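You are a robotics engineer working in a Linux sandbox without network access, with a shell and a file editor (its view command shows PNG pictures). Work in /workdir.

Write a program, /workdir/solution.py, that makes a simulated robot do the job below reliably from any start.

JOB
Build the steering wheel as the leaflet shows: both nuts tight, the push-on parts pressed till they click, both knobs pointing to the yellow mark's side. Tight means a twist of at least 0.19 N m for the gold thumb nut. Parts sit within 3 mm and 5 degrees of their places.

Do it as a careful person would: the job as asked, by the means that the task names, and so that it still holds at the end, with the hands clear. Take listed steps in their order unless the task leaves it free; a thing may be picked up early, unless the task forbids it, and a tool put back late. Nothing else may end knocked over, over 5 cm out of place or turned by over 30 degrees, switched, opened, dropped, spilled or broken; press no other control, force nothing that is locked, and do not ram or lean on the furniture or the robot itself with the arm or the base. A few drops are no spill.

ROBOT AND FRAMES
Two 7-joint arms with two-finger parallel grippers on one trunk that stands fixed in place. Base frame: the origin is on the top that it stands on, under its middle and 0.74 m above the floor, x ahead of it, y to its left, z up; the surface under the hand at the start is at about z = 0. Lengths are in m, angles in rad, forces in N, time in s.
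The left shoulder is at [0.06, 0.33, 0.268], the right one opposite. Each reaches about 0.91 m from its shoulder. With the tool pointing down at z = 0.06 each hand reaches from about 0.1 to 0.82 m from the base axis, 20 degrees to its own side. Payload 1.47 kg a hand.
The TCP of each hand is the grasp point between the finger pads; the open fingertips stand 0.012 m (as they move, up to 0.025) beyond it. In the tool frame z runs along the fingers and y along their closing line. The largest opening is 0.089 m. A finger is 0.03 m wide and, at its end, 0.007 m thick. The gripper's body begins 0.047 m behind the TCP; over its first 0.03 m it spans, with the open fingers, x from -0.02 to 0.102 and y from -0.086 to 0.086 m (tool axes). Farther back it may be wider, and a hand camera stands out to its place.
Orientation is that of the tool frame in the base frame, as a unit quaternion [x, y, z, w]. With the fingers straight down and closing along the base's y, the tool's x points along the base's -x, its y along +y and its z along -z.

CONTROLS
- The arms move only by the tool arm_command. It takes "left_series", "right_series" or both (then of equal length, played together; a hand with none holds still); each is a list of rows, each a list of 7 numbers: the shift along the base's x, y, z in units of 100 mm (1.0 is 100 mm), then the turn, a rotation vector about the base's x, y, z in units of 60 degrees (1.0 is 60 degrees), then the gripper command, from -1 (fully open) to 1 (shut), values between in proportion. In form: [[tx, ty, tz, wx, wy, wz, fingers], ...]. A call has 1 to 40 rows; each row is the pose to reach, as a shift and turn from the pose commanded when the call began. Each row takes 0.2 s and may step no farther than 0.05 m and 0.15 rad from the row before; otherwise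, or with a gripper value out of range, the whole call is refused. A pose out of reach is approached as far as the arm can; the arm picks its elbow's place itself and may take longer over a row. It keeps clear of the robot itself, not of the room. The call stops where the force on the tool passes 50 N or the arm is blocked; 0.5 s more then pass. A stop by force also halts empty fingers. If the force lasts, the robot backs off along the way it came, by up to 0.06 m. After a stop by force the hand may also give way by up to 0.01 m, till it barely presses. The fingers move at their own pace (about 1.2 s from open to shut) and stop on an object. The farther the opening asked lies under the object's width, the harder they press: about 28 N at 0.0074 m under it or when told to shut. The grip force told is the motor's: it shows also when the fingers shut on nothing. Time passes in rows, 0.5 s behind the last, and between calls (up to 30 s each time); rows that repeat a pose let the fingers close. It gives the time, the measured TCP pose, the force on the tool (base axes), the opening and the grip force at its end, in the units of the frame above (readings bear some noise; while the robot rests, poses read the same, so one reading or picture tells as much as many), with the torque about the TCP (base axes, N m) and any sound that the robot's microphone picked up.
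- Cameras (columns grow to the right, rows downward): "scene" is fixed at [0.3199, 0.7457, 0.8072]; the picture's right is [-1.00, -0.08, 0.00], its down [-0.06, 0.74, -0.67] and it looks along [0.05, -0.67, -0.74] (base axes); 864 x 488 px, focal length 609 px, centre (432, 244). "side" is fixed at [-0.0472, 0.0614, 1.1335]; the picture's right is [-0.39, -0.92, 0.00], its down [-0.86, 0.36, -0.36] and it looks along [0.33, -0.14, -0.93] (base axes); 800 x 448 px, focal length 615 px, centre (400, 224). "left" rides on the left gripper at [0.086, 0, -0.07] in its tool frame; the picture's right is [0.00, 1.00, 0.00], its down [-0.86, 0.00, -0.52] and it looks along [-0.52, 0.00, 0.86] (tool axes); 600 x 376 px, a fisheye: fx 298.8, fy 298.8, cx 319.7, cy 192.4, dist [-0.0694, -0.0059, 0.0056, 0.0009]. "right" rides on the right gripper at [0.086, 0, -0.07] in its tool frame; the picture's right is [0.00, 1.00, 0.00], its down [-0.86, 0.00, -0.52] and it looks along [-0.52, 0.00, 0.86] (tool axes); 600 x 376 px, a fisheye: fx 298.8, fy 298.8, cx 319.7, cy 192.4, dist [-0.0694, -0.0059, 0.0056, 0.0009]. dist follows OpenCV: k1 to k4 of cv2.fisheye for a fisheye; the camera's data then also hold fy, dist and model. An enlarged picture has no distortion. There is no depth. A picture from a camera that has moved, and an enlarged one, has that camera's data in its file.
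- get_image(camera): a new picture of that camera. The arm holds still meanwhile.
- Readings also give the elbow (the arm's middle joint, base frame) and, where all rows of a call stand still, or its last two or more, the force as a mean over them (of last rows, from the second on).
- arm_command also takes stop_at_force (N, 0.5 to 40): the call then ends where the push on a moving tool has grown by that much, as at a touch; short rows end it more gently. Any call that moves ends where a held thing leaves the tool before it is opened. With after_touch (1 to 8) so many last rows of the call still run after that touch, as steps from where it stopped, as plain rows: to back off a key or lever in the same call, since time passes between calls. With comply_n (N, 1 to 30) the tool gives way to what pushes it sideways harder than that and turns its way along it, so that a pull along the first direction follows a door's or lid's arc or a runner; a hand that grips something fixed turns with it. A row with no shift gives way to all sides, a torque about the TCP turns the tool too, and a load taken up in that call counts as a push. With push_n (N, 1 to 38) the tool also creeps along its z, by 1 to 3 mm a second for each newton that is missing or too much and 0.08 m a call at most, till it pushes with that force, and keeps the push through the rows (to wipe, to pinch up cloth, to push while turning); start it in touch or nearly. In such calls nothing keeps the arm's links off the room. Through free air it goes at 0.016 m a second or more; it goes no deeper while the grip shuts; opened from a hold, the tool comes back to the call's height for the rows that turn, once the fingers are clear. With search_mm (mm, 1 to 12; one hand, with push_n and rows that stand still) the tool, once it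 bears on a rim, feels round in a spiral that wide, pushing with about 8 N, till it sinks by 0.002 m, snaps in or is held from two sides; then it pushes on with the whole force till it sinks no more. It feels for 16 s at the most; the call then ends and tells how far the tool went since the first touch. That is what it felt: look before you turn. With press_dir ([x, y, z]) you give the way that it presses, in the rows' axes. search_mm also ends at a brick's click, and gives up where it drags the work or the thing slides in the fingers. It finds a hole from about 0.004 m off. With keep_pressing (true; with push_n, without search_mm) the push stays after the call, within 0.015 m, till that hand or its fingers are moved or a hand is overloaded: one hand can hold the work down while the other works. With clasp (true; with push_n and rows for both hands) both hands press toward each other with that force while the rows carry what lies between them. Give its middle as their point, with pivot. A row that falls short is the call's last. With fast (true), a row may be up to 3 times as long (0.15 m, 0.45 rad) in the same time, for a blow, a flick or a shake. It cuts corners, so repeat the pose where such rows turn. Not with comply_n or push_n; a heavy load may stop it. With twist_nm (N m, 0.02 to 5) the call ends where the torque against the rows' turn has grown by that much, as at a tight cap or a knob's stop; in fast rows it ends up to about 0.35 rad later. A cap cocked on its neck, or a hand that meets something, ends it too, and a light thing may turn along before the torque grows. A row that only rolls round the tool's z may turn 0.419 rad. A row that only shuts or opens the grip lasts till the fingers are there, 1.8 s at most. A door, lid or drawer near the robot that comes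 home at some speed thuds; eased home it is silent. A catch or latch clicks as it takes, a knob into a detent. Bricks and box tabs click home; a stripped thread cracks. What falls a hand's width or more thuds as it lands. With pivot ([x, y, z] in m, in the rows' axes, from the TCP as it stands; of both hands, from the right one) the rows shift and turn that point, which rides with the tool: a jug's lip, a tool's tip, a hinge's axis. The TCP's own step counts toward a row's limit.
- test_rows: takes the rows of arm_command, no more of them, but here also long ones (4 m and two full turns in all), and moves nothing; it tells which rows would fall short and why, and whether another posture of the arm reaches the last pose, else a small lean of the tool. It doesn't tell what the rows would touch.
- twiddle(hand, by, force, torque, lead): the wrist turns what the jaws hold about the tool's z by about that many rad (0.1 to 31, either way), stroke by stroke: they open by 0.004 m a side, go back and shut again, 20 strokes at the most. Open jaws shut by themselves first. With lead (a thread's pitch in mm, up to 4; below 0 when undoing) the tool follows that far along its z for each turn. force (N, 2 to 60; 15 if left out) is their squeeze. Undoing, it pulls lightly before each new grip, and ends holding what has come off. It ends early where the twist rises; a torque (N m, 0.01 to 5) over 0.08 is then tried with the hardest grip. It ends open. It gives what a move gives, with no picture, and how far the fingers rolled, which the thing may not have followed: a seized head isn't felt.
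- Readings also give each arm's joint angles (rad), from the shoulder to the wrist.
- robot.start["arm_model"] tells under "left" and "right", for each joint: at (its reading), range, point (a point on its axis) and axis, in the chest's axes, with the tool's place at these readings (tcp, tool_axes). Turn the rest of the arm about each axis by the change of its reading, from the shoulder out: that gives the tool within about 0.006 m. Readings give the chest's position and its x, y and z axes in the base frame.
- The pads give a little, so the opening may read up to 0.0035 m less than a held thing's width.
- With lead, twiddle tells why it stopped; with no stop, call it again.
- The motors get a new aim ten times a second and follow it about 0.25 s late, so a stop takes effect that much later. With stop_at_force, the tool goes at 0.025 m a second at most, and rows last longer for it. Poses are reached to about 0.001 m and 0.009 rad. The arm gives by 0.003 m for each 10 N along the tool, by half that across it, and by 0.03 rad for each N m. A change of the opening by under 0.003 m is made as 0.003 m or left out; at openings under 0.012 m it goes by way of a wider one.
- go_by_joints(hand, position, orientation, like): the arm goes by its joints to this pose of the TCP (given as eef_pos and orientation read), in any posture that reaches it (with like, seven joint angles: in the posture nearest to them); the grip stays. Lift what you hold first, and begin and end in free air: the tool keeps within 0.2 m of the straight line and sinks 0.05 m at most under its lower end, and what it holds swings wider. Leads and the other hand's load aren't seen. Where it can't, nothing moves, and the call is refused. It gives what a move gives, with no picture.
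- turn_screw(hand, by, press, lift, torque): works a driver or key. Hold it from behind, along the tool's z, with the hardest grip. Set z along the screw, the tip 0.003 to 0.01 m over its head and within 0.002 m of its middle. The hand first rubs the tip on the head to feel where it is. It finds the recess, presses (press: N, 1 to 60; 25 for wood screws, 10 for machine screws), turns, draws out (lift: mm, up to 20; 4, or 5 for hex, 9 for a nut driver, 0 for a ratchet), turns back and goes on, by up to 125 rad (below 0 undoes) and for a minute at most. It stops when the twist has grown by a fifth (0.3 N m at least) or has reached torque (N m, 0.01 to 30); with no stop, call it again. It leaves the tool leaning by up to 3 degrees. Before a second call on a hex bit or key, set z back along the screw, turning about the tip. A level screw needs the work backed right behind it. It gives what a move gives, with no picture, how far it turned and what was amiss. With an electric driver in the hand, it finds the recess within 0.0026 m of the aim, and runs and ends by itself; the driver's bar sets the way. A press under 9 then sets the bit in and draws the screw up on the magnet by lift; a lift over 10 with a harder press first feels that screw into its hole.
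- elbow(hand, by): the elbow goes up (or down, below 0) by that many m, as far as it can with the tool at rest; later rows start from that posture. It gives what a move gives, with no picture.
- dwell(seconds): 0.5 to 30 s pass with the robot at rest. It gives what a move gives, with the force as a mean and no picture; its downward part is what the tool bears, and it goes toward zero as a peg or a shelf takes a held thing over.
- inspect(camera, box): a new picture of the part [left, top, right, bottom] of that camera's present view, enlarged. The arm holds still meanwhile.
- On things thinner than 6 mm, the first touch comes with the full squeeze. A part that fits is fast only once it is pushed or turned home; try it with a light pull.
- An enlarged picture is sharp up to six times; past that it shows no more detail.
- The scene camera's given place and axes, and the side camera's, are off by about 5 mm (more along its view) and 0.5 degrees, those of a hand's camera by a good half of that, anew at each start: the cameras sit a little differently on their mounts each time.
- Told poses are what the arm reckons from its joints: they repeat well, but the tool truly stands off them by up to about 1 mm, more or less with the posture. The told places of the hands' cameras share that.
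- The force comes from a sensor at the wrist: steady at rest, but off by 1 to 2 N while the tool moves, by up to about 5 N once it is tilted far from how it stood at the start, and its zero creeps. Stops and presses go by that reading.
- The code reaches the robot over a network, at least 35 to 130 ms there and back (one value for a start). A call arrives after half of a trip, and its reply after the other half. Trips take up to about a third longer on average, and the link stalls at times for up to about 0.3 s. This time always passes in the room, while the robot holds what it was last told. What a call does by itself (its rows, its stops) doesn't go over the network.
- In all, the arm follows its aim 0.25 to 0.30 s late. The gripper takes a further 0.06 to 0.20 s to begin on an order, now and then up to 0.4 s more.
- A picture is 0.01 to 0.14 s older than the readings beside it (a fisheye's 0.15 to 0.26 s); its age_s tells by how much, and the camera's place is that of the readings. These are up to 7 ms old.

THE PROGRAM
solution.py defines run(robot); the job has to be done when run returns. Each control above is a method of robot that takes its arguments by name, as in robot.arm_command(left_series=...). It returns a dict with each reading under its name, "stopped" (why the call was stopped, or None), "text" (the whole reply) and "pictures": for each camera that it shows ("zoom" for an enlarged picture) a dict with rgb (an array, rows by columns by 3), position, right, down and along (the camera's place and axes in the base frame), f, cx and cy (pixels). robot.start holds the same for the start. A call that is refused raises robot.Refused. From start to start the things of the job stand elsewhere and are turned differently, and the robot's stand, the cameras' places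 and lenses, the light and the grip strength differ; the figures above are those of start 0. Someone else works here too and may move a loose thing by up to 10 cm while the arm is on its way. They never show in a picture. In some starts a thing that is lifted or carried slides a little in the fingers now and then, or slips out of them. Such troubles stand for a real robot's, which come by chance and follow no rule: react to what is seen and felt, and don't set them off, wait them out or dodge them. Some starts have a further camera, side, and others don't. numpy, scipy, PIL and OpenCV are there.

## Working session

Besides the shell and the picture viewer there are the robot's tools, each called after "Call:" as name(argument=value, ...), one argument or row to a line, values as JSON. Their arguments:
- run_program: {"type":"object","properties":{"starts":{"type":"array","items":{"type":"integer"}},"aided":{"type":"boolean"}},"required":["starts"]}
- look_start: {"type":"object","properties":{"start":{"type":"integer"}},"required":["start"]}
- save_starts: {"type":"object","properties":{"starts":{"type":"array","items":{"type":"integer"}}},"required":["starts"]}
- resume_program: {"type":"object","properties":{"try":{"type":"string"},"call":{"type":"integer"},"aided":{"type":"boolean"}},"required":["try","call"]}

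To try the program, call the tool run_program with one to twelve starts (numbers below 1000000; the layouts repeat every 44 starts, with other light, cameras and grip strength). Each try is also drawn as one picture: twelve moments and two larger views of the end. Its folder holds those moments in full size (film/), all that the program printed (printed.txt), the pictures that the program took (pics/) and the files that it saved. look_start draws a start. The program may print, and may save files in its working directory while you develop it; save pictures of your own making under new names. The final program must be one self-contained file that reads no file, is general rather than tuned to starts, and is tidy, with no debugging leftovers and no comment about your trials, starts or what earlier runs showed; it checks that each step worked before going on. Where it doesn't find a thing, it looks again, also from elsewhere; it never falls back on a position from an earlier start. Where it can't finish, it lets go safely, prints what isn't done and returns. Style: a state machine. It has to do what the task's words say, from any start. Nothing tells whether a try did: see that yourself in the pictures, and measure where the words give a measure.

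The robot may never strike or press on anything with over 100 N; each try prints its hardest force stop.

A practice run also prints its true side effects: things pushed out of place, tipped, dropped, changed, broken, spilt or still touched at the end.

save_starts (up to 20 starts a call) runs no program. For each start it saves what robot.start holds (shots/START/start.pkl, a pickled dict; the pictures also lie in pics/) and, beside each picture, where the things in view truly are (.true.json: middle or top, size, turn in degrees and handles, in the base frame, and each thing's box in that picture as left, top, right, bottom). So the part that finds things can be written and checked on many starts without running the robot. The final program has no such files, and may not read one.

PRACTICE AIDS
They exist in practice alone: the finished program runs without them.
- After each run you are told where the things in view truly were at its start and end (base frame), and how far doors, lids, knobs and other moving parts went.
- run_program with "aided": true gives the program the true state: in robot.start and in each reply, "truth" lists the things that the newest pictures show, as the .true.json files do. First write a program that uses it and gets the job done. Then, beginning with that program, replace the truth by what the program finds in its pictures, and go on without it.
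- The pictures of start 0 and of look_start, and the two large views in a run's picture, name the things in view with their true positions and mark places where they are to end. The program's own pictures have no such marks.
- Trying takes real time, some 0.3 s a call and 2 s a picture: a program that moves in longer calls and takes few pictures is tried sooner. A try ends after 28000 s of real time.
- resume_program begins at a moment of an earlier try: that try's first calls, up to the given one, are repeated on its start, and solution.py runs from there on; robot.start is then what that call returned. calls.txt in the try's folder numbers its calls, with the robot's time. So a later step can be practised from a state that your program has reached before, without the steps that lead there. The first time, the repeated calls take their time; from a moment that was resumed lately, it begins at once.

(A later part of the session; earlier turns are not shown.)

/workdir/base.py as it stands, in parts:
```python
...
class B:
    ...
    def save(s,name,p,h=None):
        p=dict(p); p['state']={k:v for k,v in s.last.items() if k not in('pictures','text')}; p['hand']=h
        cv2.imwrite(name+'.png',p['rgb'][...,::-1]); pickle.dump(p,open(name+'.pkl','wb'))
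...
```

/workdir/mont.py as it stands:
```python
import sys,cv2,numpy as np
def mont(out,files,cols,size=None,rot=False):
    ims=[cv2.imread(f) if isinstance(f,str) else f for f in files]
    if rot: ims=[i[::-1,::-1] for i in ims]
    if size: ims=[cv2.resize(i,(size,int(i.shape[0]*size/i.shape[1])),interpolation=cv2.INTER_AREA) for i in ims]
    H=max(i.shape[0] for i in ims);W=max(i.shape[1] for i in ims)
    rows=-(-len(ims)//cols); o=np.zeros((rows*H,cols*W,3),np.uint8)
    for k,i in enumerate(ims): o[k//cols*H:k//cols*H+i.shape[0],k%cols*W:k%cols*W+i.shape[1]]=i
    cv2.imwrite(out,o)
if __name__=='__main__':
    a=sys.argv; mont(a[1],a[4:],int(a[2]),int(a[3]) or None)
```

View /workdir/runs/040_start44/film.png

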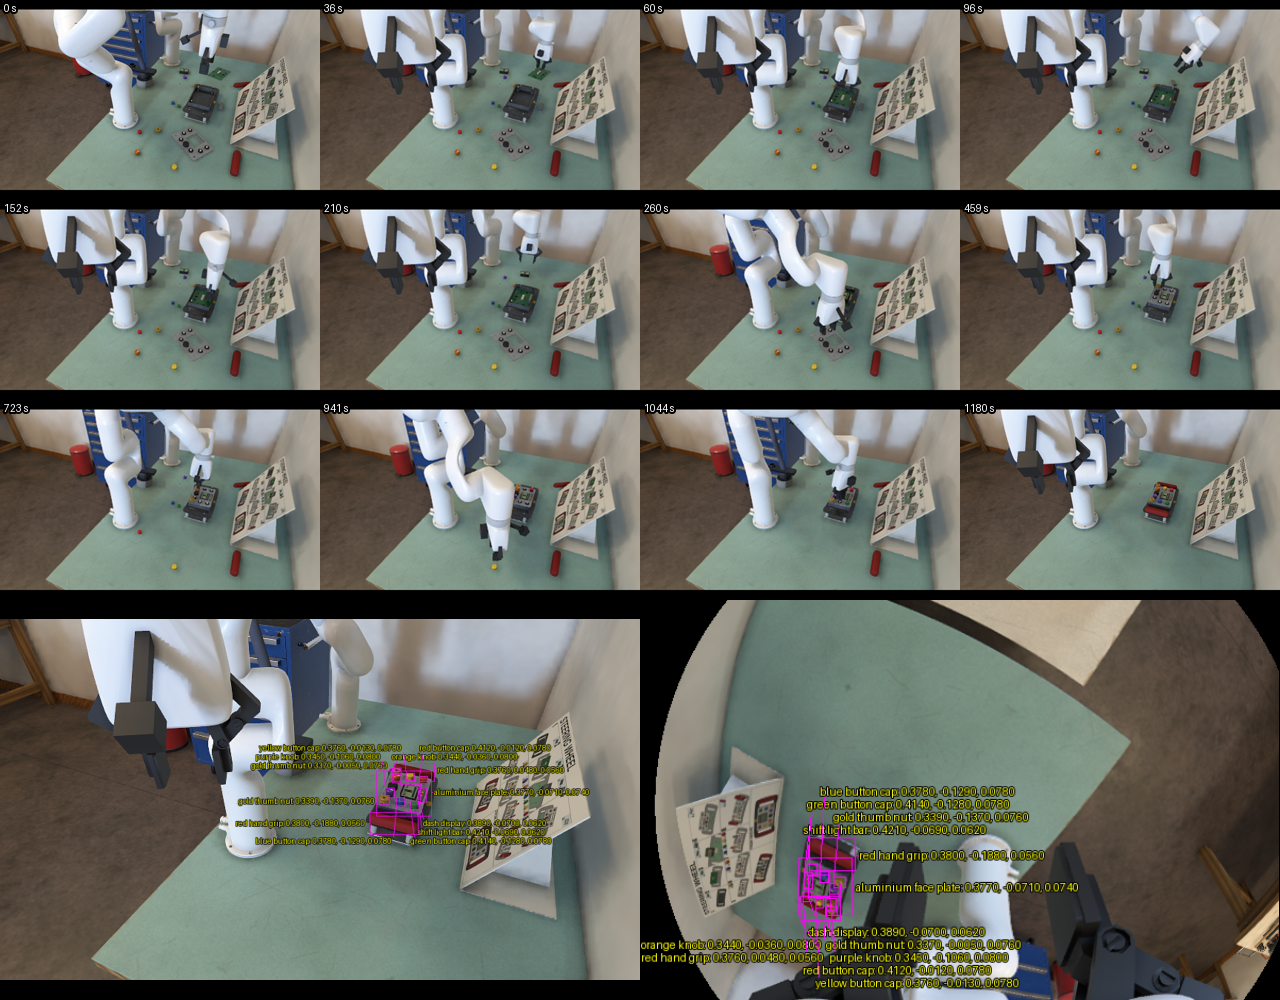

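Call:
run_program(
  starts=[34,35,36,37,38,39,40,41,42,43],
)

```text
start 34: the program ran to its end; ended at 1118 s after 610 calls; force stops 0; side effects: none; picture: runs/041_start34/film.png
truly, at the start (base frame, m): green circuit board middle [0.444, 0.568, 0.006], turned -59.0 degrees; aluminium face plate middle [0.316, -0.327, 0.008], turned 43.0 degrees; dash display middle [0.185, 0.092, 0.01], turned -94.0 degrees; shift light bar middle [0.316, 0.368, 0.006], turned -94.0 degrees; gold thumb nut middle [0.473, 0.044, 0.008], turned 92.0 degrees; gold thumb nut middle [0.096, 0.034, 0.008], turned 120.0 degrees; orange knob middle [0.479, -0.406, 0.009], turned -60.0 degrees; purple knob middle [0.245, 0.268, 0.009], turned 134.0 degrees; red button cap middle [0.45, -0.079, 0.007], turned -115.0 degrees; yellow button cap middle [0.5, -0.224, 0.007], turned 13.0 degrees; green button cap middle [0.185, -0.132, 0.007], turned 19.0 degrees; blue button cap middle [0.566, -0.192, 0.007], turned 152.0 degrees; red hand grip middle [0.426, 0.363, 0.01], turned -76.0 degrees; red hand grip middle [0.33, -0.104, 0.01], turned 107.0 degrees; carbon wheel plate middle [0.332, 0.08, 0.044], turned -90.0 degrees; leaflet middle [0.624, 0.097, 0.133], turned -89.0 degrees
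truly, at the end (base frame, m): green circuit board middle [0.327, 0.08, 0.056], turned -91.0 degrees; aluminium face plate middle [0.327, 0.081, 0.074], turned -91.0 degrees; dash display middle [0.339, 0.08, 0.062], turned -91.0 degrees; shift light bar middle [0.371, 0.08, 0.062], turned -91.0 degrees; gold thumb nut middle [0.287, 0.014, 0.077], turned 79.0 degrees; gold thumb nut middle [0.288, 0.146, 0.076], turned 142.0 degrees; orange knob middle [0.294, 0.116, 0.08], turned -90.0 degrees; purple knob middle [0.294, 0.046, 0.08], turned -91.0 degrees; red button cap middle [0.364, 0.138, 0.078], turned -113.0 degrees; yellow button cap middle [0.328, 0.139, 0.078], turned 104.0 degrees; green button cap middle [0.363, 0.022, 0.078], turned 20.0 degrees; blue button cap middle [0.327, 0.023, 0.078], turned 166.0 degrees; red hand grip middle [0.329, 0.198, 0.056], turned -91.0 degrees; red hand grip middle [0.327, -0.038, 0.056], turned 89.0 degrees
The steering wheel is built.

start 35: the program ran to its end; ended at 1455 s after 782 calls; force stops 0; side effects: none; picture: runs/041_start35/film.png
truly, at the start (base frame, m): green circuit board middle [0.393, 0.343, 0.006], turned -10.0 degrees; aluminium face plate middle [0.436, -0.219, 0.008], turned -98.0 degrees; dash display middle [0.211, 0.191, 0.01], turned 91.0 degrees; shift light bar middle [0.238, 0.351, 0.006], turned -107.0 degrees; gold thumb nut middle [0.278, 0.007, 0.008], turned 98.0 degrees; gold thumb nut middle [0.117, -0.097, 0.008], turned -31.0 degrees; orange knob middle [0.446, -0.38, 0.009], turned 116.0 degrees; purple knob middle [0.248, 0.503, 0.009], turned 19.0 degrees; red button cap middle [0.253, -0.058, 0.007], turned 24.0 degrees; yellow button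 cap middle [0.313, -0.382, 0.007], turned -44.0 degrees; green button cap middle [0.495, 0.065, 0.007], turned 123.0 degrees; blue button cap middle [0.267, -0.209, 0.007], turned -5.0 degrees; red hand grip middle [0.507, 0.161, 0.01], turned -152.0 degrees; red hand grip middle [0.562, -0.312, 0.01], turned 26.0 degrees; carbon wheel plate middle [0.381, 0.08, 0.044], turned -90.0 degrees; leaflet middle [0.675, 0.146, 0.133], turned -91.0 degrees
truly, at the end (base frame, m): green circuit board middle [0.378, 0.081, 0.056], turned -92.0 degrees; aluminium face plate middle [0.378, 0.081, 0.074], turned -93.0 degrees; dash display middle [0.39, 0.08, 0.062], turned -93.0 degrees; shift light bar middle [0.422, 0.079, 0.062], turned 88.0 degrees; gold thumb nut middle [0.335, 0.016, 0.077], turned 146.0 degrees; gold thumb nut middle [0.341, 0.148, 0.076], turned -39.0 degrees; orange knob middle [0.346, 0.117, 0.08], turned -93.0 degrees; purple knob middle [0.343, 0.047, 0.08], turned -93.0 degrees; red button cap middle [0.416, 0.137, 0.078], turned 83.0 degrees; yellow button cap middle [0.38, 0.139, 0.078], turned 44.0 degrees; green button cap middle [0.411, 0.021, 0.078], turned 121.0 degrees; blue button cap middle [0.375, 0.023, 0.078], turned 37.0 degrees; red hand grip middle [0.383, 0.198, 0.056], turned -93.0 degrees; red hand grip middle [0.373, -0.038, 0.056], turned 87.0 degrees
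The steering wheel is built.

start 36: the program ran to its end; ended at 1016 s after 557 calls; force stops 0; side effects: none; picture: runs/041_start36/film.png
truly, at the start (base frame, m): green circuit board middle [0.442, 0.386, 0.006], turned -84.0 degrees; aluminium face plate middle [0.173, -0.173, 0.008], turned 108.0 degrees; dash display middle [0.302, 0.335, 0.01], turned 133.0 degrees; shift light bar middle [0.675, 0.352, 0.006], turned -52.0 degrees; gold thumb nut middle [0.431, 0.115, 0.008], turned -127.0 degrees; gold thumb nut middle [0.461, -0.238, 0.008], turned 155.0 degrees; orange knob middle [0.433, -0.429, 0.009], turned -125.0 degrees; purple knob middle [0.365, 0.135, 0.009], turned 176.0 degrees; red button cap middle [0.338, -0.255, 0.007], turned 133.0 degrees; yellow button cap middle [0.223, 0.097, 0.007], turned -166.0 degrees; green button cap middle [0.608, -0.327, 0.007], turned 113.0 degrees; blue button cap middle [0.4, -0.268, 0.007], turned -57.0 degrees; red hand grip middle [0.187, -0.019, 0.01], turned -86.0 degrees; red hand grip middle [0.569, -0.433, 0.01], turned -141.0 degrees; carbon wheel plate middle [0.381, -0.07, 0.044], turned -90.0 degrees; leaflet middle [0.622, -0.057, 0.133], turned -90.0 degrees
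truly, at the end (base frame, m): green circuit board middle [0.378, -0.07, 0.056], turned -91.0 degrees; aluminium face plate middle [0.379, -0.07, 0.074], turned -91.0 degrees; dash display middle [0.39, -0.07, 0.062], turned -91.0 degrees; shift light bar middle [0.422, -0.071, 0.062], turned -91.0 degrees; gold thumb nut middle [0.339, -0.004, 0.076], turned 145.0 degrees; gold thumb nut middle [0.337, -0.136, 0.077], turned 146.0 degrees; orange knob middle [0.346, -0.035, 0.08], turned -91.0 degrees; purple knob middle [0.345, -0.105, 0.08], turned -91.0 degrees; red button cap middle [0.416, -0.013, 0.078], turned 133.0 degrees; yellow button cap middle [0.38, -0.012, 0.078], turned 150.0 degrees; green button cap middle [0.414, -0.129, 0.078], turned -176.0 degrees; blue button cap middle [0.378, -0.128, 0.078], turned -43.0 degrees; red hand grip middle [0.38, 0.048, 0.056], turned -91.0 degrees; red hand grip middle [0.376, -0.188, 0.056], turned -90.0 degrees
The steering wheel is built.

start 37: the program ran to its end; ended at 1081 s after 580 calls; force stops 0; side effects: none; picture: runs/041_start37/film.png
truly, at the start (base frame, m): green circuit board middle [0.444, 0.125, 0.006], turned 101.0 degrees; aluminium face plate middle [0.431, -0.471, 0.008], turned -95.0 degrees; dash display middle [0.122, -0.105, 0.01], turned 161.0 degrees; shift light bar middle [0.394, 0.256, 0.006], turned 180.0 degrees; gold thumb nut middle [0.26, -0.256, 0.008], turned 104.0 degrees; gold thumb nut middle [0.209, -0.475, 0.008], turned -92.0 degrees; orange knob middle [0.508, -0.298, 0.009], turned 55.0 degrees; purple knob middle [0.322, 0.207, 0.009], turned 63.0 degrees; red button cap middle [0.452, -0.348, 0.007], turned -144.0 degrees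; yellow button cap middle [0.205, -0.14, 0.007], turned -148.0 degrees; green button cap middle [0.4, -0.627, 0.007], turned -51.0 degrees; blue button cap middle [0.243, -0.432, 0.007], turned 76.0 degrees; red hand grip middle [0.287, 0.049, 0.01], turned -93.0 degrees; red hand grip middle [0.598, -0.462, 0.01], turned -159.0 degrees; carbon wheel plate middle [0.381, -0.17, 0.044], turned -90.0 degrees; leaflet middle [0.667, -0.17, 0.133], turned -90.0 degrees
truly, at the end (base frame, m): green circuit board middle [0.378, -0.171, 0.056], turned -90.0 degrees; aluminium face plate middle [0.378, -0.171, 0.074], turned -90.0 degrees; dash display middle [0.39, -0.171, 0.062], turned -90.0 degrees; shift light bar middle [0.422, -0.171, 0.062], turned 90.0 degrees; gold thumb nut middle [0.338, -0.237, 0.077], turned 149.0 degrees; gold thumb nut middle [0.337, -0.105, 0.076], turned -23.0 degrees; orange knob middle [0.345, -0.136, 0.08], turned -90.0 degrees; purple knob middle [0.346, -0.206, 0.08], turned -91.0 degrees; red button cap middle [0.414, -0.113, 0.078], turned -86.0 degrees; yellow button cap middle [0.378, -0.113, 0.078], turned -147.0 degrees; green button cap middle [0.415, -0.229, 0.078], turned 53.0 degrees; blue button cap middle [0.379, -0.229, 0.078], turned 168.0 degrees; red hand grip middle [0.377, -0.052, 0.056], turned -89.0 degrees; red hand grip middle [0.379, -0.288, 0.056], turned -89.0 degrees
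The steering wheel is built.

start 38: the program ran to its end; ended at 1153 s after 615 calls; force stops 0; side effects: none; picture: runs/041_start38/film.png
truly, at the start (base frame, m): green circuit board middle [0.377, 0.58, 0.006], turned 16.0 degrees; aluminium face plate middle [0.383, -0.16, 0.008], turned -61.0 degrees; dash display middle [0.236, 0.218, 0.01], turned -113.0 degrees; shift light bar middle [0.208, 0.37, 0.006], turned 11.0 degrees; gold thumb nut middle [0.498, 0.096, 0.008], turned 167.0 degrees; gold thumb nut middle [0.503, 0.182, 0.008], turned 85.0 degrees; orange knob middle [0.626, -0.173, 0.009], turned -45.0 degrees; purple knob middle [0.485, 0.402, 0.009], turned -35.0 degrees; red button cap middle [0.253, 0.105, 0.007], turned 8.0 degrees; yellow button cap middle [0.258, -0.148, 0.007], turned -58.0 degrees; green button cap middle [0.223, 0.061, 0.007], turned -103.0 degrees; blue button cap middle [0.278, 0.012, 0.007], turned -44.0 degrees; red hand grip middle [0.365, 0.348, 0.01], turned -163.0 degrees; red hand grip middle [0.081, -0.121, 0.01], turned 63.0 degrees; carbon wheel plate middle [0.382, 0.13, 0.044], turned -90.0 degrees; leaflet middle [0.637, 0.143, 0.133], turned -90.0 degrees
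truly, at the end (base frame, m): green circuit board middle [0.377, 0.13, 0.056], turned -90.0 degrees; aluminium face plate middle [0.378, 0.13, 0.074], turned -90.0 degrees; dash display middle [0.389, 0.13, 0.062], turned -90.0 degrees; shift light bar middle [0.421, 0.13, 0.062], turned -90.0 degrees; gold thumb nut middle [0.338, 0.064, 0.076], turned -178.0 degrees; gold thumb nut middle [0.337, 0.196, 0.076], turned 118.0 degrees; orange knob middle [0.345, 0.165, 0.08], turned -91.0 degrees; purple knob middle [0.345, 0.095, 0.08], turned -89.0 degrees; red button cap middle [0.414, 0.188, 0.078], turned 39.0 degrees; yellow button cap middle [0.378, 0.188, 0.078], turned -116.0 degrees; green button cap middle [0.414, 0.072, 0.078], turned -102.0 degrees; blue button cap middle [0.378, 0.072, 0.078], turned -44.0 degrees; red hand grip middle [0.377, 0.248, 0.056], turned 90.0 degrees; red hand grip middle [0.378, 0.012, 0.056], turned 90.0 degrees
The steering wheel is built.

start 39: the program ran to its end; ended at 1137 s after 622 calls; force stops 0; side effects: none; picture: runs/041_start39/film.png
truly, at the start (base frame, m): green circuit board middle [0.248, 0.063, 0.006], turned 166.0 degrees; aluminium face plate middle [0.544, -0.344, 0.008], turned -29.0 degrees; dash display middle [0.148, -0.141, 0.01], turned 155.0 degrees; shift light bar middle [0.186, 0.239, 0.006], turned 177.0 degrees; gold thumb nut middle [0.288, -0.321, 0.008], turned -32.0 degrees; gold thumb nut middle [0.405, 0.028, 0.008], turned -108.0 degrees; orange knob middle [0.664, -0.29, 0.009], turned -95.0 degrees; purple knob middle [0.105, 0.126, 0.009], turned 174.0 degrees; red button cap middle [0.748, -0.181, 0.007], turned 178.0 degrees; yellow button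 cap middle [0.477, -0.039, 0.007], turned 142.0 degrees; green button cap middle [0.401, -0.306, 0.007], turned 128.0 degrees; blue button cap middle [0.319, -0.274, 0.007], turned -148.0 degrees; red hand grip middle [0.341, 0.285, 0.01], turned -90.0 degrees; red hand grip middle [0.626, -0.158, 0.01], turned -148.0 degrees; carbon wheel plate middle [0.39, -0.133, 0.044], turned -45.0 degrees; leaflet middle [0.58, 0.093, 0.133], turned -46.0 degrees
truly, at the end (base frame, m): green circuit board middle [0.387, -0.135, 0.056], turned -48.0 degrees; aluminium face plate middle [0.386, -0.136, 0.074], turned -48.0 degrees; dash display middle [0.396, -0.127, 0.062], turned -47.0 degrees; shift light bar middle [0.419, -0.106, 0.062], turned 133.0 degrees; gold thumb nut middle [0.402, -0.211, 0.076], turned 8.0 degrees; gold thumb nut middle [0.313, -0.114, 0.076], turned -151.0 degrees; orange knob middle [0.338, -0.132, 0.08], turned -47.0 degrees; purple knob middle [0.386, -0.184, 0.08], turned -48.0 degrees; red button cap middle [0.374, -0.069, 0.078], turned 135.0 degrees; yellow button cap middle [0.347, -0.093, 0.078], turned 127.0 degrees; green button cap middle [0.452, -0.154, 0.078], turned 138.0 degrees; blue button cap middle [0.426, -0.178, 0.078], turned -122.0 degrees; red hand grip middle [0.308, -0.049, 0.056], turned -48.0 degrees; red hand grip middle [0.467, -0.223, 0.056], turned 132.0 degrees
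The steering wheel is built.

start 40: the program ran to its end; ended at 1046 s after 581 calls; force stops 0; side effects: none; picture: runs/041_start40/film.png
truly, at the start (base frame, m): green circuit board middle [0.412, 0.223, 0.006], turned -98.0 degrees; aluminium face plate middle [0.486, -0.478, 0.008], turned 110.0 degrees; dash display middle [0.257, -0.013, 0.01], turned -82.0 degrees; shift light bar middle [0.148, 0.244, 0.006], turned 170.0 degrees; gold thumb nut middle [0.214, -0.202, 0.008], turned 130.0 degrees; gold thumb nut middle [0.49, 0.051, 0.008], turned -110.0 degrees; orange knob middle [0.512, -0.35, 0.009], turned -29.0 degrees; purple knob middle [0.198, 0.107, 0.009], turned -32.0 degrees; red button cap middle [0.353, -0.451, 0.007], turned 88.0 degrees; yellow button cap middle [0.241, -0.147, 0.007], turned -21.0 degrees; green button cap middle [0.254, -0.47, 0.007], turned 93.0 degrees; blue button cap middle [0.491, -0.248, 0.007], turned -167.0 degrees; red hand grip middle [0.556, 0.269, 0.01], turned 63.0 degrees; red hand grip middle [0.339, -0.274, 0.01], turned 145.0 degrees; carbon wheel plate middle [0.381, -0.07, 0.044], turned -90.0 degrees; leaflet middle [0.646, -0.059, 0.133], turned -94.0 degrees
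truly, at the end (base frame, m): green circuit board middle [0.379, -0.07, 0.056], turned -92.0 degrees; aluminium face plate middle [0.378, -0.07, 0.074], turned -93.0 degrees; dash display middle [0.391, -0.07, 0.062], turned -92.0 degrees; shift light bar middle [0.423, -0.071, 0.062], turned 88.0 degrees; gold thumb nut middle [0.335, -0.134, 0.077], turned 110.0 degrees; gold thumb nut middle [0.341, -0.003, 0.077], turned -67.0 degrees; orange knob middle [0.347, -0.033, 0.08], turned -92.0 degrees; purple knob middle [0.343, -0.103, 0.08], turned -93.0 degrees; red button cap middle [0.417, -0.014, 0.078], turned 101.0 degrees; yellow button cap middle [0.381, -0.012, 0.078], turned -53.0 degrees; green button cap middle [0.411, -0.129, 0.078], turned 107.0 degrees; blue button cap middle [0.375, -0.128, 0.078], turned -156.0 degrees; red hand grip middle [0.383, 0.048, 0.056], turned 88.0 degrees; red hand grip middle [0.373, -0.188, 0.056], turned 88.0 degrees
The steering wheel is built.

start 41: the program ran to its end; ended at 1126 s after 599 calls; force stops 0; side effects: none; picture: runs/041_start41/film.png
truly, at the start (base frame, m): green circuit board middle [0.394, 0.261, 0.006], turned 1.0 degrees; aluminium face plate middle [0.414, -0.459, 0.008], turned 100.0 degrees; dash display middle [0.254, -0.029, 0.01], turned -167.0 degrees; shift light bar middle [0.16, 0.275, 0.006], turned 46.0 degrees; gold thumb nut middle [0.057, -0.243, 0.008], turned -107.0 degrees; gold thumb nut middle [0.208, 0.163, 0.008], turned 15.0 degrees; orange knob middle [0.558, -0.521, 0.009], turned -171.0 degrees; purple knob middle [0.619, 0.251, 0.009], turned -11.0 degrees; red button cap middle [0.215, -0.376, 0.007], turned -170.0 degrees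; yellow button cap middle [0.269, -0.266, 0.007], turned 131.0 degrees; green button cap middle [0.111, -0.112, 0.007], turned 117.0 degrees; blue button cap middle [0.319, -0.291, 0.007], turned -106.0 degrees; red hand grip middle [0.501, 0.141, 0.01], turned -129.0 degrees; red hand grip middle [0.634, -0.369, 0.01], turned 117.0 degrees; carbon wheel plate middle [0.381, -0.07, 0.044], turned -90.0 degrees; leaflet middle [0.677, -0.08, 0.133], turned -88.0 degrees
truly, at the end (base frame, m): green circuit board middle [0.378, -0.07, 0.056], turned -90.0 degrees; aluminium face plate middle [0.379, -0.07, 0.074], turned -90.0 degrees; dash display middle [0.39, -0.07, 0.062], turned -89.0 degrees; shift light bar middle [0.422, -0.07, 0.062], turned -89.0 degrees; gold thumb nut middle [0.338, -0.136, 0.077], turned 180.0 degrees; gold thumb nut middle [0.337, -0.004, 0.076], turned 61.0 degrees; orange knob middle [0.345, -0.036, 0.08], turned -89.0 degrees; purple knob middle [0.346, -0.106, 0.08], turned -89.0 degrees; red button cap middle [0.414, -0.012, 0.078], turned -153.0 degrees; yellow button cap middle [0.378, -0.012, 0.078], turned 117.0 degrees; green button cap middle [0.415, -0.128, 0.078], turned 41.0 degrees; blue button cap middle [0.379, -0.128, 0.078], turned -73.0 degrees; red hand grip middle [0.377, 0.048, 0.056], turned -90.0 degrees; red hand grip middle [0.379, -0.188, 0.056], turned 90.0 degrees
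The steering wheel is built.

start 42: the program ran to its end; ended at 1171 s after 610 calls; force stops 0; side effects: none; picture: runs/041_start42/film.png
truly, at the start (base frame, m): green circuit board middle [0.437, 0.245, 0.006], turned -101.0 degrees; aluminium face plate middle [0.374, -0.403, 0.008], turned 76.0 degrees; dash display middle [0.274, 0.137, 0.01], turned 176.0 degrees; shift light bar middle [0.142, 0.199, 0.006], turned -54.0 degrees; gold thumb nut middle [0.26, -0.064, 0.008], turned -65.0 degrees; gold thumb nut middle [0.262, 0.004, 0.008], turned -31.0 degrees; orange knob middle [0.252, -0.409, 0.009], turned 30.0 degrees; purple knob middle [0.427, 0.388, 0.009], turned 176.0 degrees; red button cap middle [0.539, -0.436, 0.007], turned 1.0 degrees; yellow button cap middle [0.25, -0.168, 0.007], turned -33.0 degrees; green button cap middle [0.566, -0.484, 0.007], turned 31.0 degrees; blue button cap middle [0.379, -0.241, 0.007], turned 172.0 degrees; red hand grip middle [0.689, 0.16, 0.01], turned 2.0 degrees; red hand grip middle [0.433, -0.562, 0.01], turned -74.0 degrees; carbon wheel plate middle [0.381, -0.07, 0.044], turned -90.0 degrees; leaflet middle [0.672, -0.153, 0.133], turned -92.0 degrees
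truly, at the end (base frame, m): green circuit board middle [0.378, -0.07, 0.056], turned -87.0 degrees; aluminium face plate middle [0.379, -0.071, 0.074], turned -87.0 degrees; dash display middle [0.39, -0.069, 0.062], turned -88.0 degrees; shift light bar middle [0.422, -0.068, 0.062], turned -87.0 degrees; gold thumb nut middle [0.341, -0.138, 0.076], turned -146.0 degrees; gold thumb nut middle [0.335, -0.006, 0.076], turned -72.0 degrees; orange knob middle [0.344, -0.037, 0.08], turned -89.0 degrees; purple knob middle [0.347, -0.107, 0.08], turned -88.0 degrees; red button cap middle [0.412, -0.011, 0.078], turned 5.0 degrees; yellow button cap middle [0.376, -0.013, 0.078], turned -62.0 degrees; green button cap middle [0.417, -0.127, 0.078], turned 33.0 degrees; blue button cap middle [0.381, -0.129, 0.078], turned -141.0 degrees; red hand grip middle [0.373, 0.048, 0.056], turned -87.0 degrees; red hand grip middle [0.383, -0.188, 0.056], turned -87.0 degrees
The steering wheel is built.

start 43: the program ran to its end; ended at 1090 s after 603 calls; force stops 0; side effects: none; picture: runs/041_start43/film.png
truly, at the start (base frame, m): green circuit board middle [0.418, 0.168, 0.006], turned -89.0 degrees; aluminium face plate middle [0.428, -0.326, 0.008], turned -3.0 degrees; dash display middle [0.255, 0.175, 0.01], turned 118.0 degrees; shift light bar middle [0.288, 0.348, 0.006], turned -170.0 degrees; gold thumb nut middle [0.154, 0.18, 0.008], turned -143.0 degrees; gold thumb nut middle [0.491, -0.11, 0.008], turned -145.0 degrees; orange knob middle [0.343, -0.493, 0.009], turned 34.0 degrees; purple knob middle [0.487, -0.016, 0.009], turned 104.0 degrees; red button cap middle [0.435, -0.075, 0.007], turned -18.0 degrees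; yellow button cap middle [0.149, 0.072, 0.007], turned 118.0 degrees; green button cap middle [0.14, -0.161, 0.007], turned 48.0 degrees; blue button cap middle [0.119, -0.463, 0.007], turned 130.0 degrees; red hand grip middle [0.404, 0.477, 0.01], turned 121.0 degrees; red hand grip middle [0.672, -0.241, 0.01], turned 21.0 degrees; carbon wheel plate middle [0.331, -0.07, 0.044], turned -90.0 degrees; leaflet middle [0.628, 0.056, 0.133], turned -88.0 degrees
truly, at the end (base frame, m): green circuit board middle [0.328, -0.069, 0.056], turned -91.0 degrees; aluminium face plate middle [0.327, -0.07, 0.074], turned -92.0 degrees; dash display middle [0.34, -0.07, 0.062], turned -91.0 degrees; shift light bar middle [0.372, -0.07, 0.062], turned 89.0 degrees; gold thumb nut middle [0.29, -0.003, 0.076], turned -174.0 degrees; gold thumb nut middle [0.286, -0.135, 0.076], turned -131.0 degrees; orange knob middle [0.295, -0.034, 0.08], turned -91.0 degrees; purple knob middle [0.293, -0.104, 0.08], turned -91.0 degrees; red button cap middle [0.365, -0.013, 0.078], turned -7.0 degrees; yellow button cap middle [0.329, -0.012, 0.078], turned 113.0 degrees; green button cap middle [0.362, -0.129, 0.078], turned 30.0 degrees; blue button cap middle [0.326, -0.128, 0.078], turned -94.0 degrees; red hand grip middle [0.331, 0.048, 0.056], turned 88.0 degrees; red hand grip middle [0.324, -0.188, 0.056], turned 88.0 degrees
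The steering wheel is built.
```

```bash
cd /workdir; md5sum solution.py runs/041_start*/solution.py | cut -c1-32 | uniq -c; cat > verify.py <<'E'
import numpy as np
# true end poses (x, y, z in mm, turn): board, face, display, bar, nut, nut, orange, purple, red, yellow, green, blue, grip, grip
T={34:"327 80 56 -91;327 81 74 -91;339 80 62 -91;371 80 62 -91;287 14 77 79;288 146 76 142;294 116 80 -90;294 46 80 -91;364 138 78 0;328 139 78 0;363 22 78 0;327 23 78 0;329 198 56 -91;327 -38 56 89",
35:"378 81 56 -92;378 81 74 -93;390 80 62 -93;422 79 62 88;335 16 77 0;341 148 76 0;346 117 80 -93;343 47 80 -93;416 137 78 0;380 139 78 0;411 21 78 0;375 23 78 0;383 198 56 -93;373 -38 56 87",
36:"378 -70 56 -91;379 -70 74 -91;390 -70 62 -91;422 -71 62 -91;339 -4 76 0;337 -136 77 0;346 -35 80 -91;345 -105 80 -91;416 -13 78 0;380 -12 78 0;414 -129 78 0;378 -128 78 0;380 48 56 -91;376 -188 56 -90",
37:"378 -171 56 -90;378 -171 74 -90;390 -171 62 -90;422 -171 62 90;338 -237 77 0;337 -105 76 0;345 -136 80 -90;346 -206 80 -91;414 -113 78 0;378 -113 78 0;415 -229 78 0;379 -229 78 0;377 -52 56 -89;379 -288 56 -89",
38:"377 130 56 -90;378 130 74 -90;389 130 62 -90;421 130 62 -90;338 64 76 0;337 196 76 0;345 165 80 -91;345 95 80 -89;414 188 78 0;378 188 78 0;414 72 78 0;378 72 78 0;377 248 56 90;378 12 56 90",
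39:"387 -135 56 -48;386 -136 74 -48;396 -127 62 -47;419 -106 62 133;402 -211 76 0;313 -114 76 0;338 -132 80 -47;386 -184 80 -48;374 -69 78 0;347 -93 78 0;452 -154 78 0;426 -178 78 0;308 -49 56 -48;467 -223 56 132",
40:"379 -70 56 -92;378 -70 74 -93;391 -70 62 -92;423 -71 62 88;335 -134 77 0;341 -3 77 0;347 -33 80 -92;343 -103 80 -93;417 -14 78 0;381 -12 78 0;411 -129 78 0;375 -128 78 0;383 48 56 88;373 -188 56 88",
41:"378 -70 56 -90;379 -70 74 -90;390 -70 62 -89;422 -70 62 -89;338 -136 77 0;337 -4 76 0;345 -36 80 -89;346 -106 80 -89;414 -12 78 0;378 -12 78 0;415 -128 78 0;379 -128 78 0;377 48 56 -90;379 -188 56 90",
42:"378 -70 56 -87;379 -71 74 -87;390 -69 62 -88;422 -68 62 -87;341 -138 76 0;335 -6 76 0;344 -37 80 -89;347 -107 80 -88;412 -11 78 0;376 -13 78 0;417 -127 78 0;381 -129 78 0;373 48 56 -87;383 -188 56 -87",
43:"328 -69 56 -91;327 -70 74 -92;340 -70 62 -91;372 -70 62 89;290 -3 76 0;286 -135 76 0;295 -34 80 -91;293 -104 80 -91;365 -13 78 0;329 -12 78 0;362 -129 78 0;326 -128 78 0;331 48 56 88;324 -188 56 88"}
S=[([(0,0)],56,360),([(0,0)],74,360),([(0,12)],62,360),([(0,44)],62,180),*[([(-66,-40),(66,-40)],76.5,0)]*2,([(-35,-33)],80,360),([(35,-33)],80,360),([(-58,36)],78,0),([(-58,0)],78,0),([(58,36)],78,0),([(58,0)],78,0),*[([(-118,0),(118,0)],56,180)]*2]
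for s,t in T.items():
    P=np.array([r.split() for r in t.split(';')],float); g=P[12:,0]+1j*P[12:,1]; c=g.mean(); u=(g[0]-g[1])/abs(g[0]-g[1])
    if abs(np.angle(u*np.exp(-1j*np.radians(P[0,3]))))>2: u=-u
    yaw=np.degrees(np.angle(u)); d=[];a=[]
    for p,(seats,z,per) in zip(P,S):
        l=(p[0]+1j*p[1]-c)/u; d.append(np.hypot(min(abs(l-x-1j*y) for x,y in seats),p[2]-z)); a.append(abs((p[3]-yaw+per/2)%per-per/2) if per else 0)
    L=[l.split() for l in open(f'runs/041_start{s}/calls.txt') if l[0].isdigit()]; names=[l[3] for l in L]; first=names.index('test_rows')
    ep=[]; last=-99
    for i,n in enumerate(names):
        if n=='get_image' and i>first-8:
            if 'test_rows' in names[max(last,0):i] or last<0: ep.append((i+1,L[i][1],' '.join(x[:4] for x in names[i-6:i])))
            last=i
    print(s,'worst %.1f mm %.1f deg'%(max(d),max(a)),'twiddles',names.count('twiddle'),*['\n     '+str(e) for e in ep])
E
python3 verify.py
python3 - <<'E'
import cv2,glob,numpy as np
from mont import mont
out=[]
for s in range(34,44):
    f=sorted(glob.glob(f'runs/041_start{s}/film/*.png')); a,b=cv2.imread(f[0]),cv2.imread(f[-1])
    im=cv2.resize(cv2.addWeighted(a,.5,b,.5,0),(640,360),interpolation=cv2.INTER_AREA); im=(255*(im/255)**.8).astype(np.uint8); cv2.putText(im,str(s),(8,24),0,.8,(0,255,255),2); out.append(im)
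mont('v/a.png',out,2)
E
```

```text
     11 561ba8b9f8382adb72473ece1a4d345d
34 worst 1.5 mm 0.5 deg twiddles 4 
     (178, '254.1', 'dwel insp arm_ arm_ dwel insp')
35 worst 1.1 mm 0.6 deg twiddles 4
36 worst 1.1 mm 1.0 deg twiddles 4
37 worst 1.4 mm 1.5 deg twiddles 4
38 worst 0.8 mm 1.2 deg twiddles 4 
     (64, '81.7', 'dwel insp arm_ arm_ arm_ dwel')
39 worst 1.6 mm 0.6 deg twiddles 5
40 worst 1.4 mm 0.6 deg twiddles 4 
     (286, '647.7', 'dwel insp arm_ arm_ dwel insp')
41 worst 1.0 mm 0.5 deg twiddles 4
42 worst 1.4 mm 1.4 deg twiddles 4 
     (272, '676.7', 'arm_ arm_ test arm_ arm_ dwel')
43 worst 1.4 mm 0.7 deg twiddles 5
```

View /workdir/v/a.png

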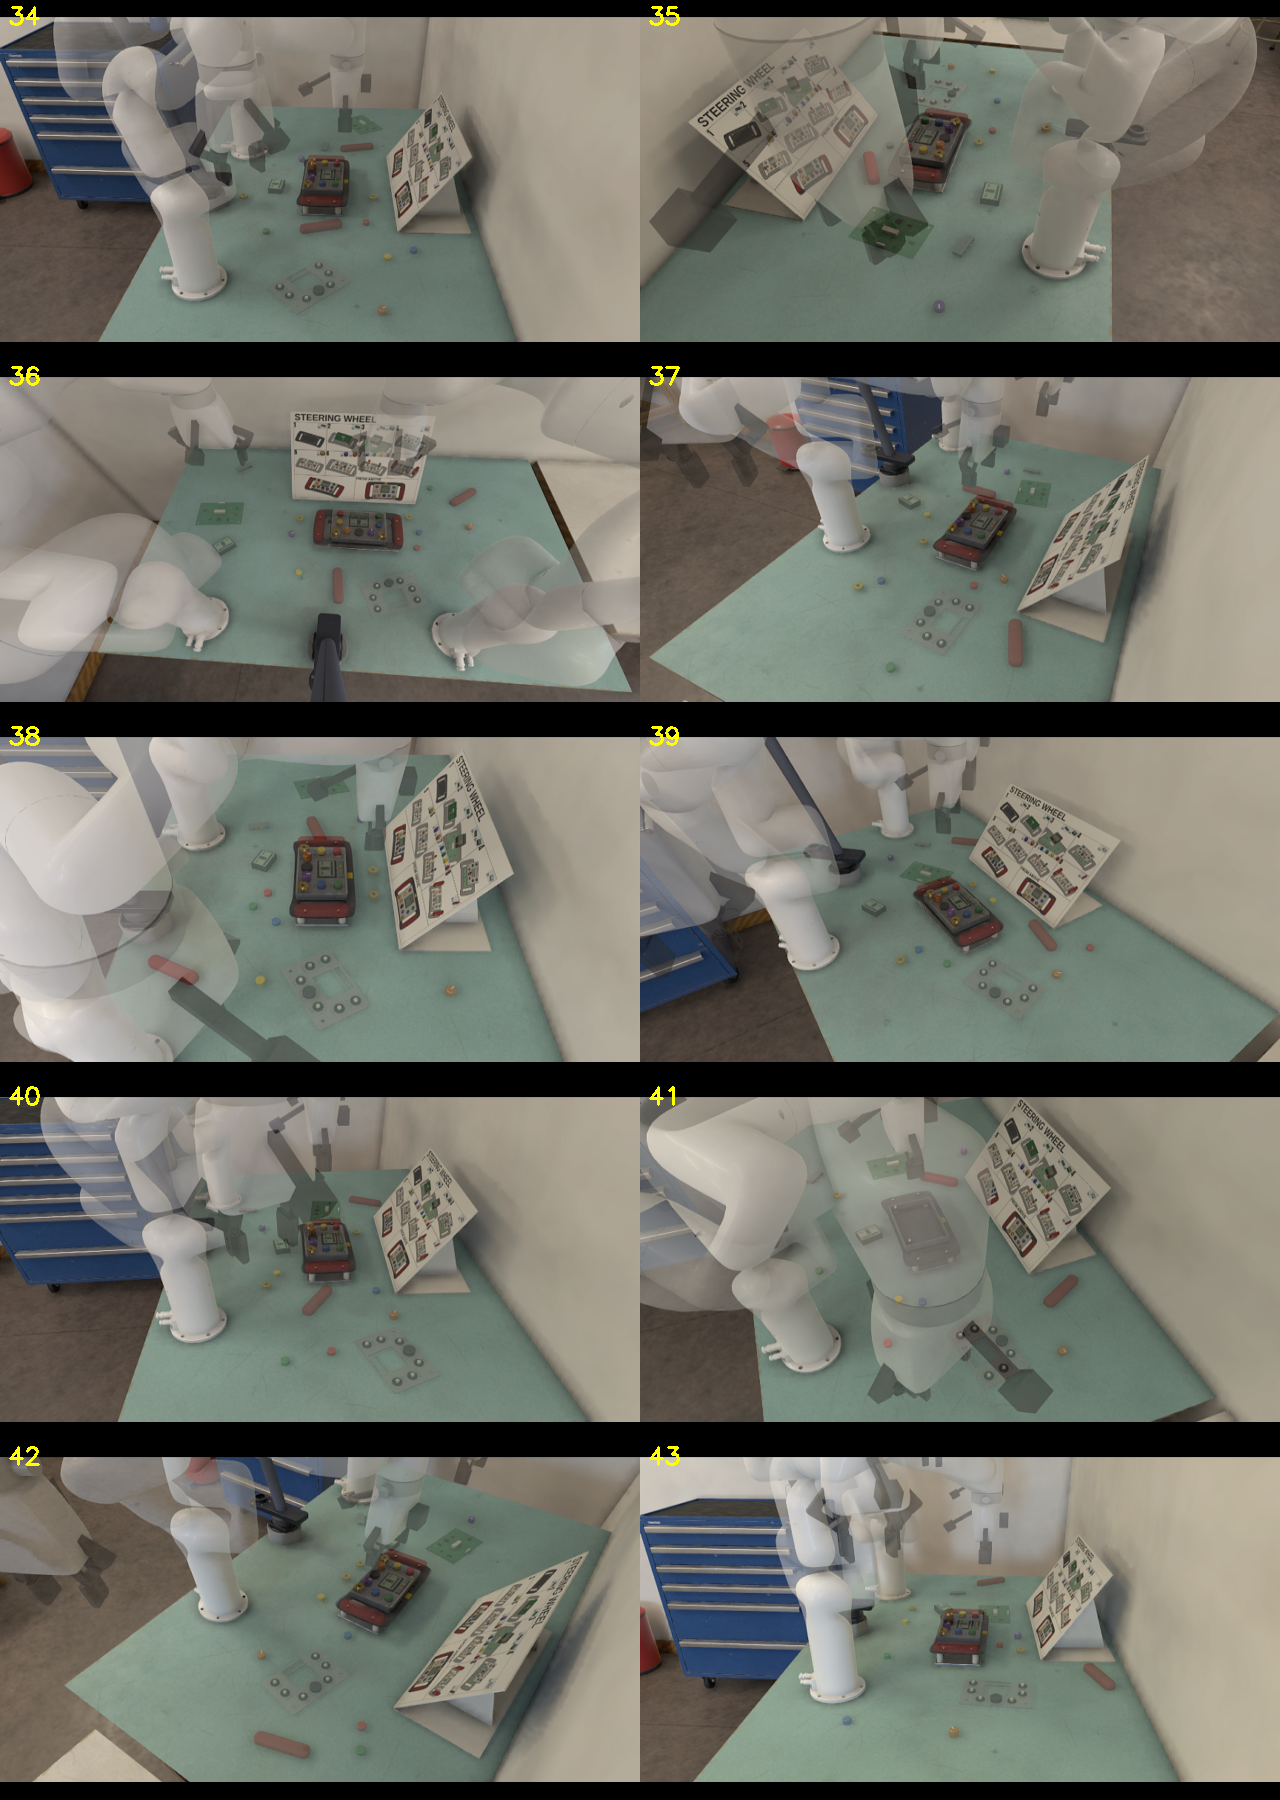

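```bash
cd /workdir; md5sum solution.py solution_v1.py; wc -l solution.py; ls runs | grep '^041'; for s in 34 35 38 40 42; do echo "== $s"; ls runs/041_start$s; cat runs/041_start$s/printed.txt | tail -20; done
```

```text
561ba8b9f8382adb72473ece1a4d345d  solution.py
561ba8b9f8382adb72473ece1a4d345d  solution_v1.py
2124 solution.py
041_start34
041_start35
041_start36
041_start37
041_start38
041_start39
041_start40
041_start41
041_start42
041_start43
== 34
calls.txt
film
film.png
pics
printed.txt
solution.py
The steering wheel is built.
== 35
calls.txt
film
film.png
pics
printed.txt
solution.py
The steering wheel is built.
== 38
calls.txt
film
film.png
pics
printed.txt
solution.py
The steering wheel is built.
== 40
calls.txt
film
film.png
pics
printed.txt
solution.py
The steering wheel is built.
== 42
calls.txt
film
film.png
pics
printed.txt
solution.py
The steering wheel is built.
```

```bash
cd /workdir; echo 38; sed -n 50,80p runs/041_start38/calls.txt; echo 42; sed -n 255,290p runs/041_start42/calls.txt; ls runs/041_start38/pics | sed -n 1,200p | grep png | tr '\n' ' ' | cut -c1-1500; echo; ls runs/041_start42/pics | grep png | grep -E '^2[4-9]' | tr '\n' ' '
```

```text
38
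50 61.7 s arm_command
51 63.1 s arm_command
52 64.3 s arm_command
53 64.5 s test_rows
54 70.2 s arm_command
55 71.2 s dwell
56 71.3 s inspect
57 73.0 s arm_command
58 74.1 s dwell
59 74.1 s inspect
60 76.0 s arm_command
61 78.9 s arm_command
62 80.5 s arm_command
63 81.6 s dwell
64 81.7 s get_image
65 82.0 s inspect
66 95.5 s go_by_joints
67 96.6 s dwell
68 96.7 s inspect
69 98.7 s arm_command
70 99.7 s arm_command
71 100.8 s dwell
72 100.9 s inspect
73 101.8 s test_rows
74 102.6 s arm_command
75 104.6 s arm_command
76 106.0 s arm_command
77 107.3 s arm_command
78 107.3 s test_rows
79 108.8 s arm_command
80 109.8 s dwell
42
255 653.9 s inspect
256 657.3 s go_by_joints
257 658.5 s dwell
258 658.6 s inspect
259 661.4 s arm_command
260 662.5 s arm_command
261 663.7 s dwell
262 663.8 s inspect
263 664.8 s test_rows
264 665.7 s arm_command
265 667.8 s arm_command
266 669.4 s arm_command
267 670.7 s arm_command
268 670.9 s test_rows
269 673.7 s arm_command
270 675.4 s arm_command
271 676.6 s dwell
272 676.7 s get_image
273 678.1 s arm_command
274 680.8 s go_by_joints
275 681.9 s dwell
276 682.1 s get_image
277 682.6 s inspect
278 689.7 s go_by_joints
279 690.8 s dwell
280 690.9 s inspect
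281 693.4 s arm_command
282 694.5 s arm_command
283 695.7 s dwell
284 695.8 s inspect
285 696.6 s test_rows
286 697.5 s arm_command
287 699.6 s arm_command
288 701.1 s arm_command
289 702.4 s arm_command
290 702.6 s test_rows
000_left.png 000_right.png 000_scene.png 000_side.png 003_zoom.png 007_zoom.png 008_left.png 009_zoom.png 010_zoom.png 011_zoom.png 012_zoom.png 013_zoom.png 015_zoom.png 016_zoom.png 018_zoom.png 019_zoom.png 020_zoom.png 021_zoom.png 022_zoom.png 023_zoom.png 024_zoom.png 025_left.png 026_right.png 028_zoom.png 032_right.png 033_zoom.png 034_zoom.png 038_left.png 039_zoom.png 040_zoom.png 044_right.png 045_zoom.png 052_zoom.png 056_zoom.png 067_zoom.png 070_zoom.png 077_left.png 078_zoom.png 082_zoom.png 087_zoom.png 097_zoom.png 106_zoom.png 110_zoom.png 115_zoom.png 130_zoom.png 135_zoom.png 138_zoom.png 152_zoom.png 157_zoom.png 160_zoom.png 170_zoom.png 180_zoom.png 188_zoom.png 192_zoom.png 195_zoom.png 209_zoom.png 213_zoom.png 217_zoom.png 227_zoom.png 234_zoom.png 244_zoom.png 250_zoom.png 254_zoom.png 264_zoom.png 267_zoom.png 276_zoom.png 283_zoom.png 286_zoom.png 291_zoom.png 300_zoom.png 313_zoom.png 316_zoom.png 320_zoom.png 329_zoom.png 342_zoom.png 347_zoom.png 351_zoom.png 361_zoom.png 364_zoom.png 374_zoom.png 384_zoom.png 389_zoom.png 394_zoom.png 403_zoom.png 412_zoom.png 422_zoom.png 425_zoom.png 429_zoom.png 438_zoom.png 446_zoom.png 457_zoom.png 462_zoom.png 466_zoom.png 475_zoom.png 478_zoom.png 486_zoom.png 497_zoom.png 503_zoom.png 507_zoom.png 516_zoom.png 

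243_zoom.png 246_zoom.png 250_zoom.png 260_zoom.png 272_zoom.png 275_zoom.png 278_zoom.png 282_zoom.png 296_zoom.png 299_zoom.png 
```

```bash
cd /workdir; cat > /tmp/mont.py <<'E'
import sys,os,glob,re
from PIL import Image, ImageDraw
def mont(run, kinds_from, kinds_to, out):
    calls=[l.split() for l in open(f'{run}/calls.txt')]
    pc=[c for c in calls if c and c[-1] in('inspect','get_image')]
    pics=[p for p in sorted(glob.glob(f'{run}/pics/*.png'),key=lambda p:int(os.path.basename(p).split('_')[0])) if not os.path.basename(p).startswith('000')]
    print(run,len(pc),len(pics))
    sel=[(c,p) for c,p in zip(pc,pics) if kinds_from<=int(c[0])<=kinds_to]
    W,H=480,360
    im=Image.new('RGB',(W*4,H*((len(sel)+3)//4)))
    for i,(c,p) in enumerate(sel):
        a=Image.open(p).convert('RGB'); a.thumbnail((W,H))
        ImageDraw.Draw(a).text((4,4),f'{c[0]} {c[1]} {os.path.basename(p)}',fill=(255,255,0))
        im.paste(a,((i%4)*W,(i//4)*H))
    im.save(out)
mont(sys.argv[1],int(sys.argv[2]),int(sys.argv[3]),sys.argv[4])
E
python3 /tmp/mont.py runs/041_start38 36 85 v/m38.png; python3 /tmp/mont.py runs/041_start42 250 300 v/m42.png; python3 /tmp/mont.py runs/041_start34 165 200 v/m34.png;  python3 /tmp/mont.py runs/041_start40 270 305 v/m40.png
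```

```text
runs/041_start38 116 116
runs/041_start42 113 113
runs/041_start34 113 113
runs/041_start40 113 113
```

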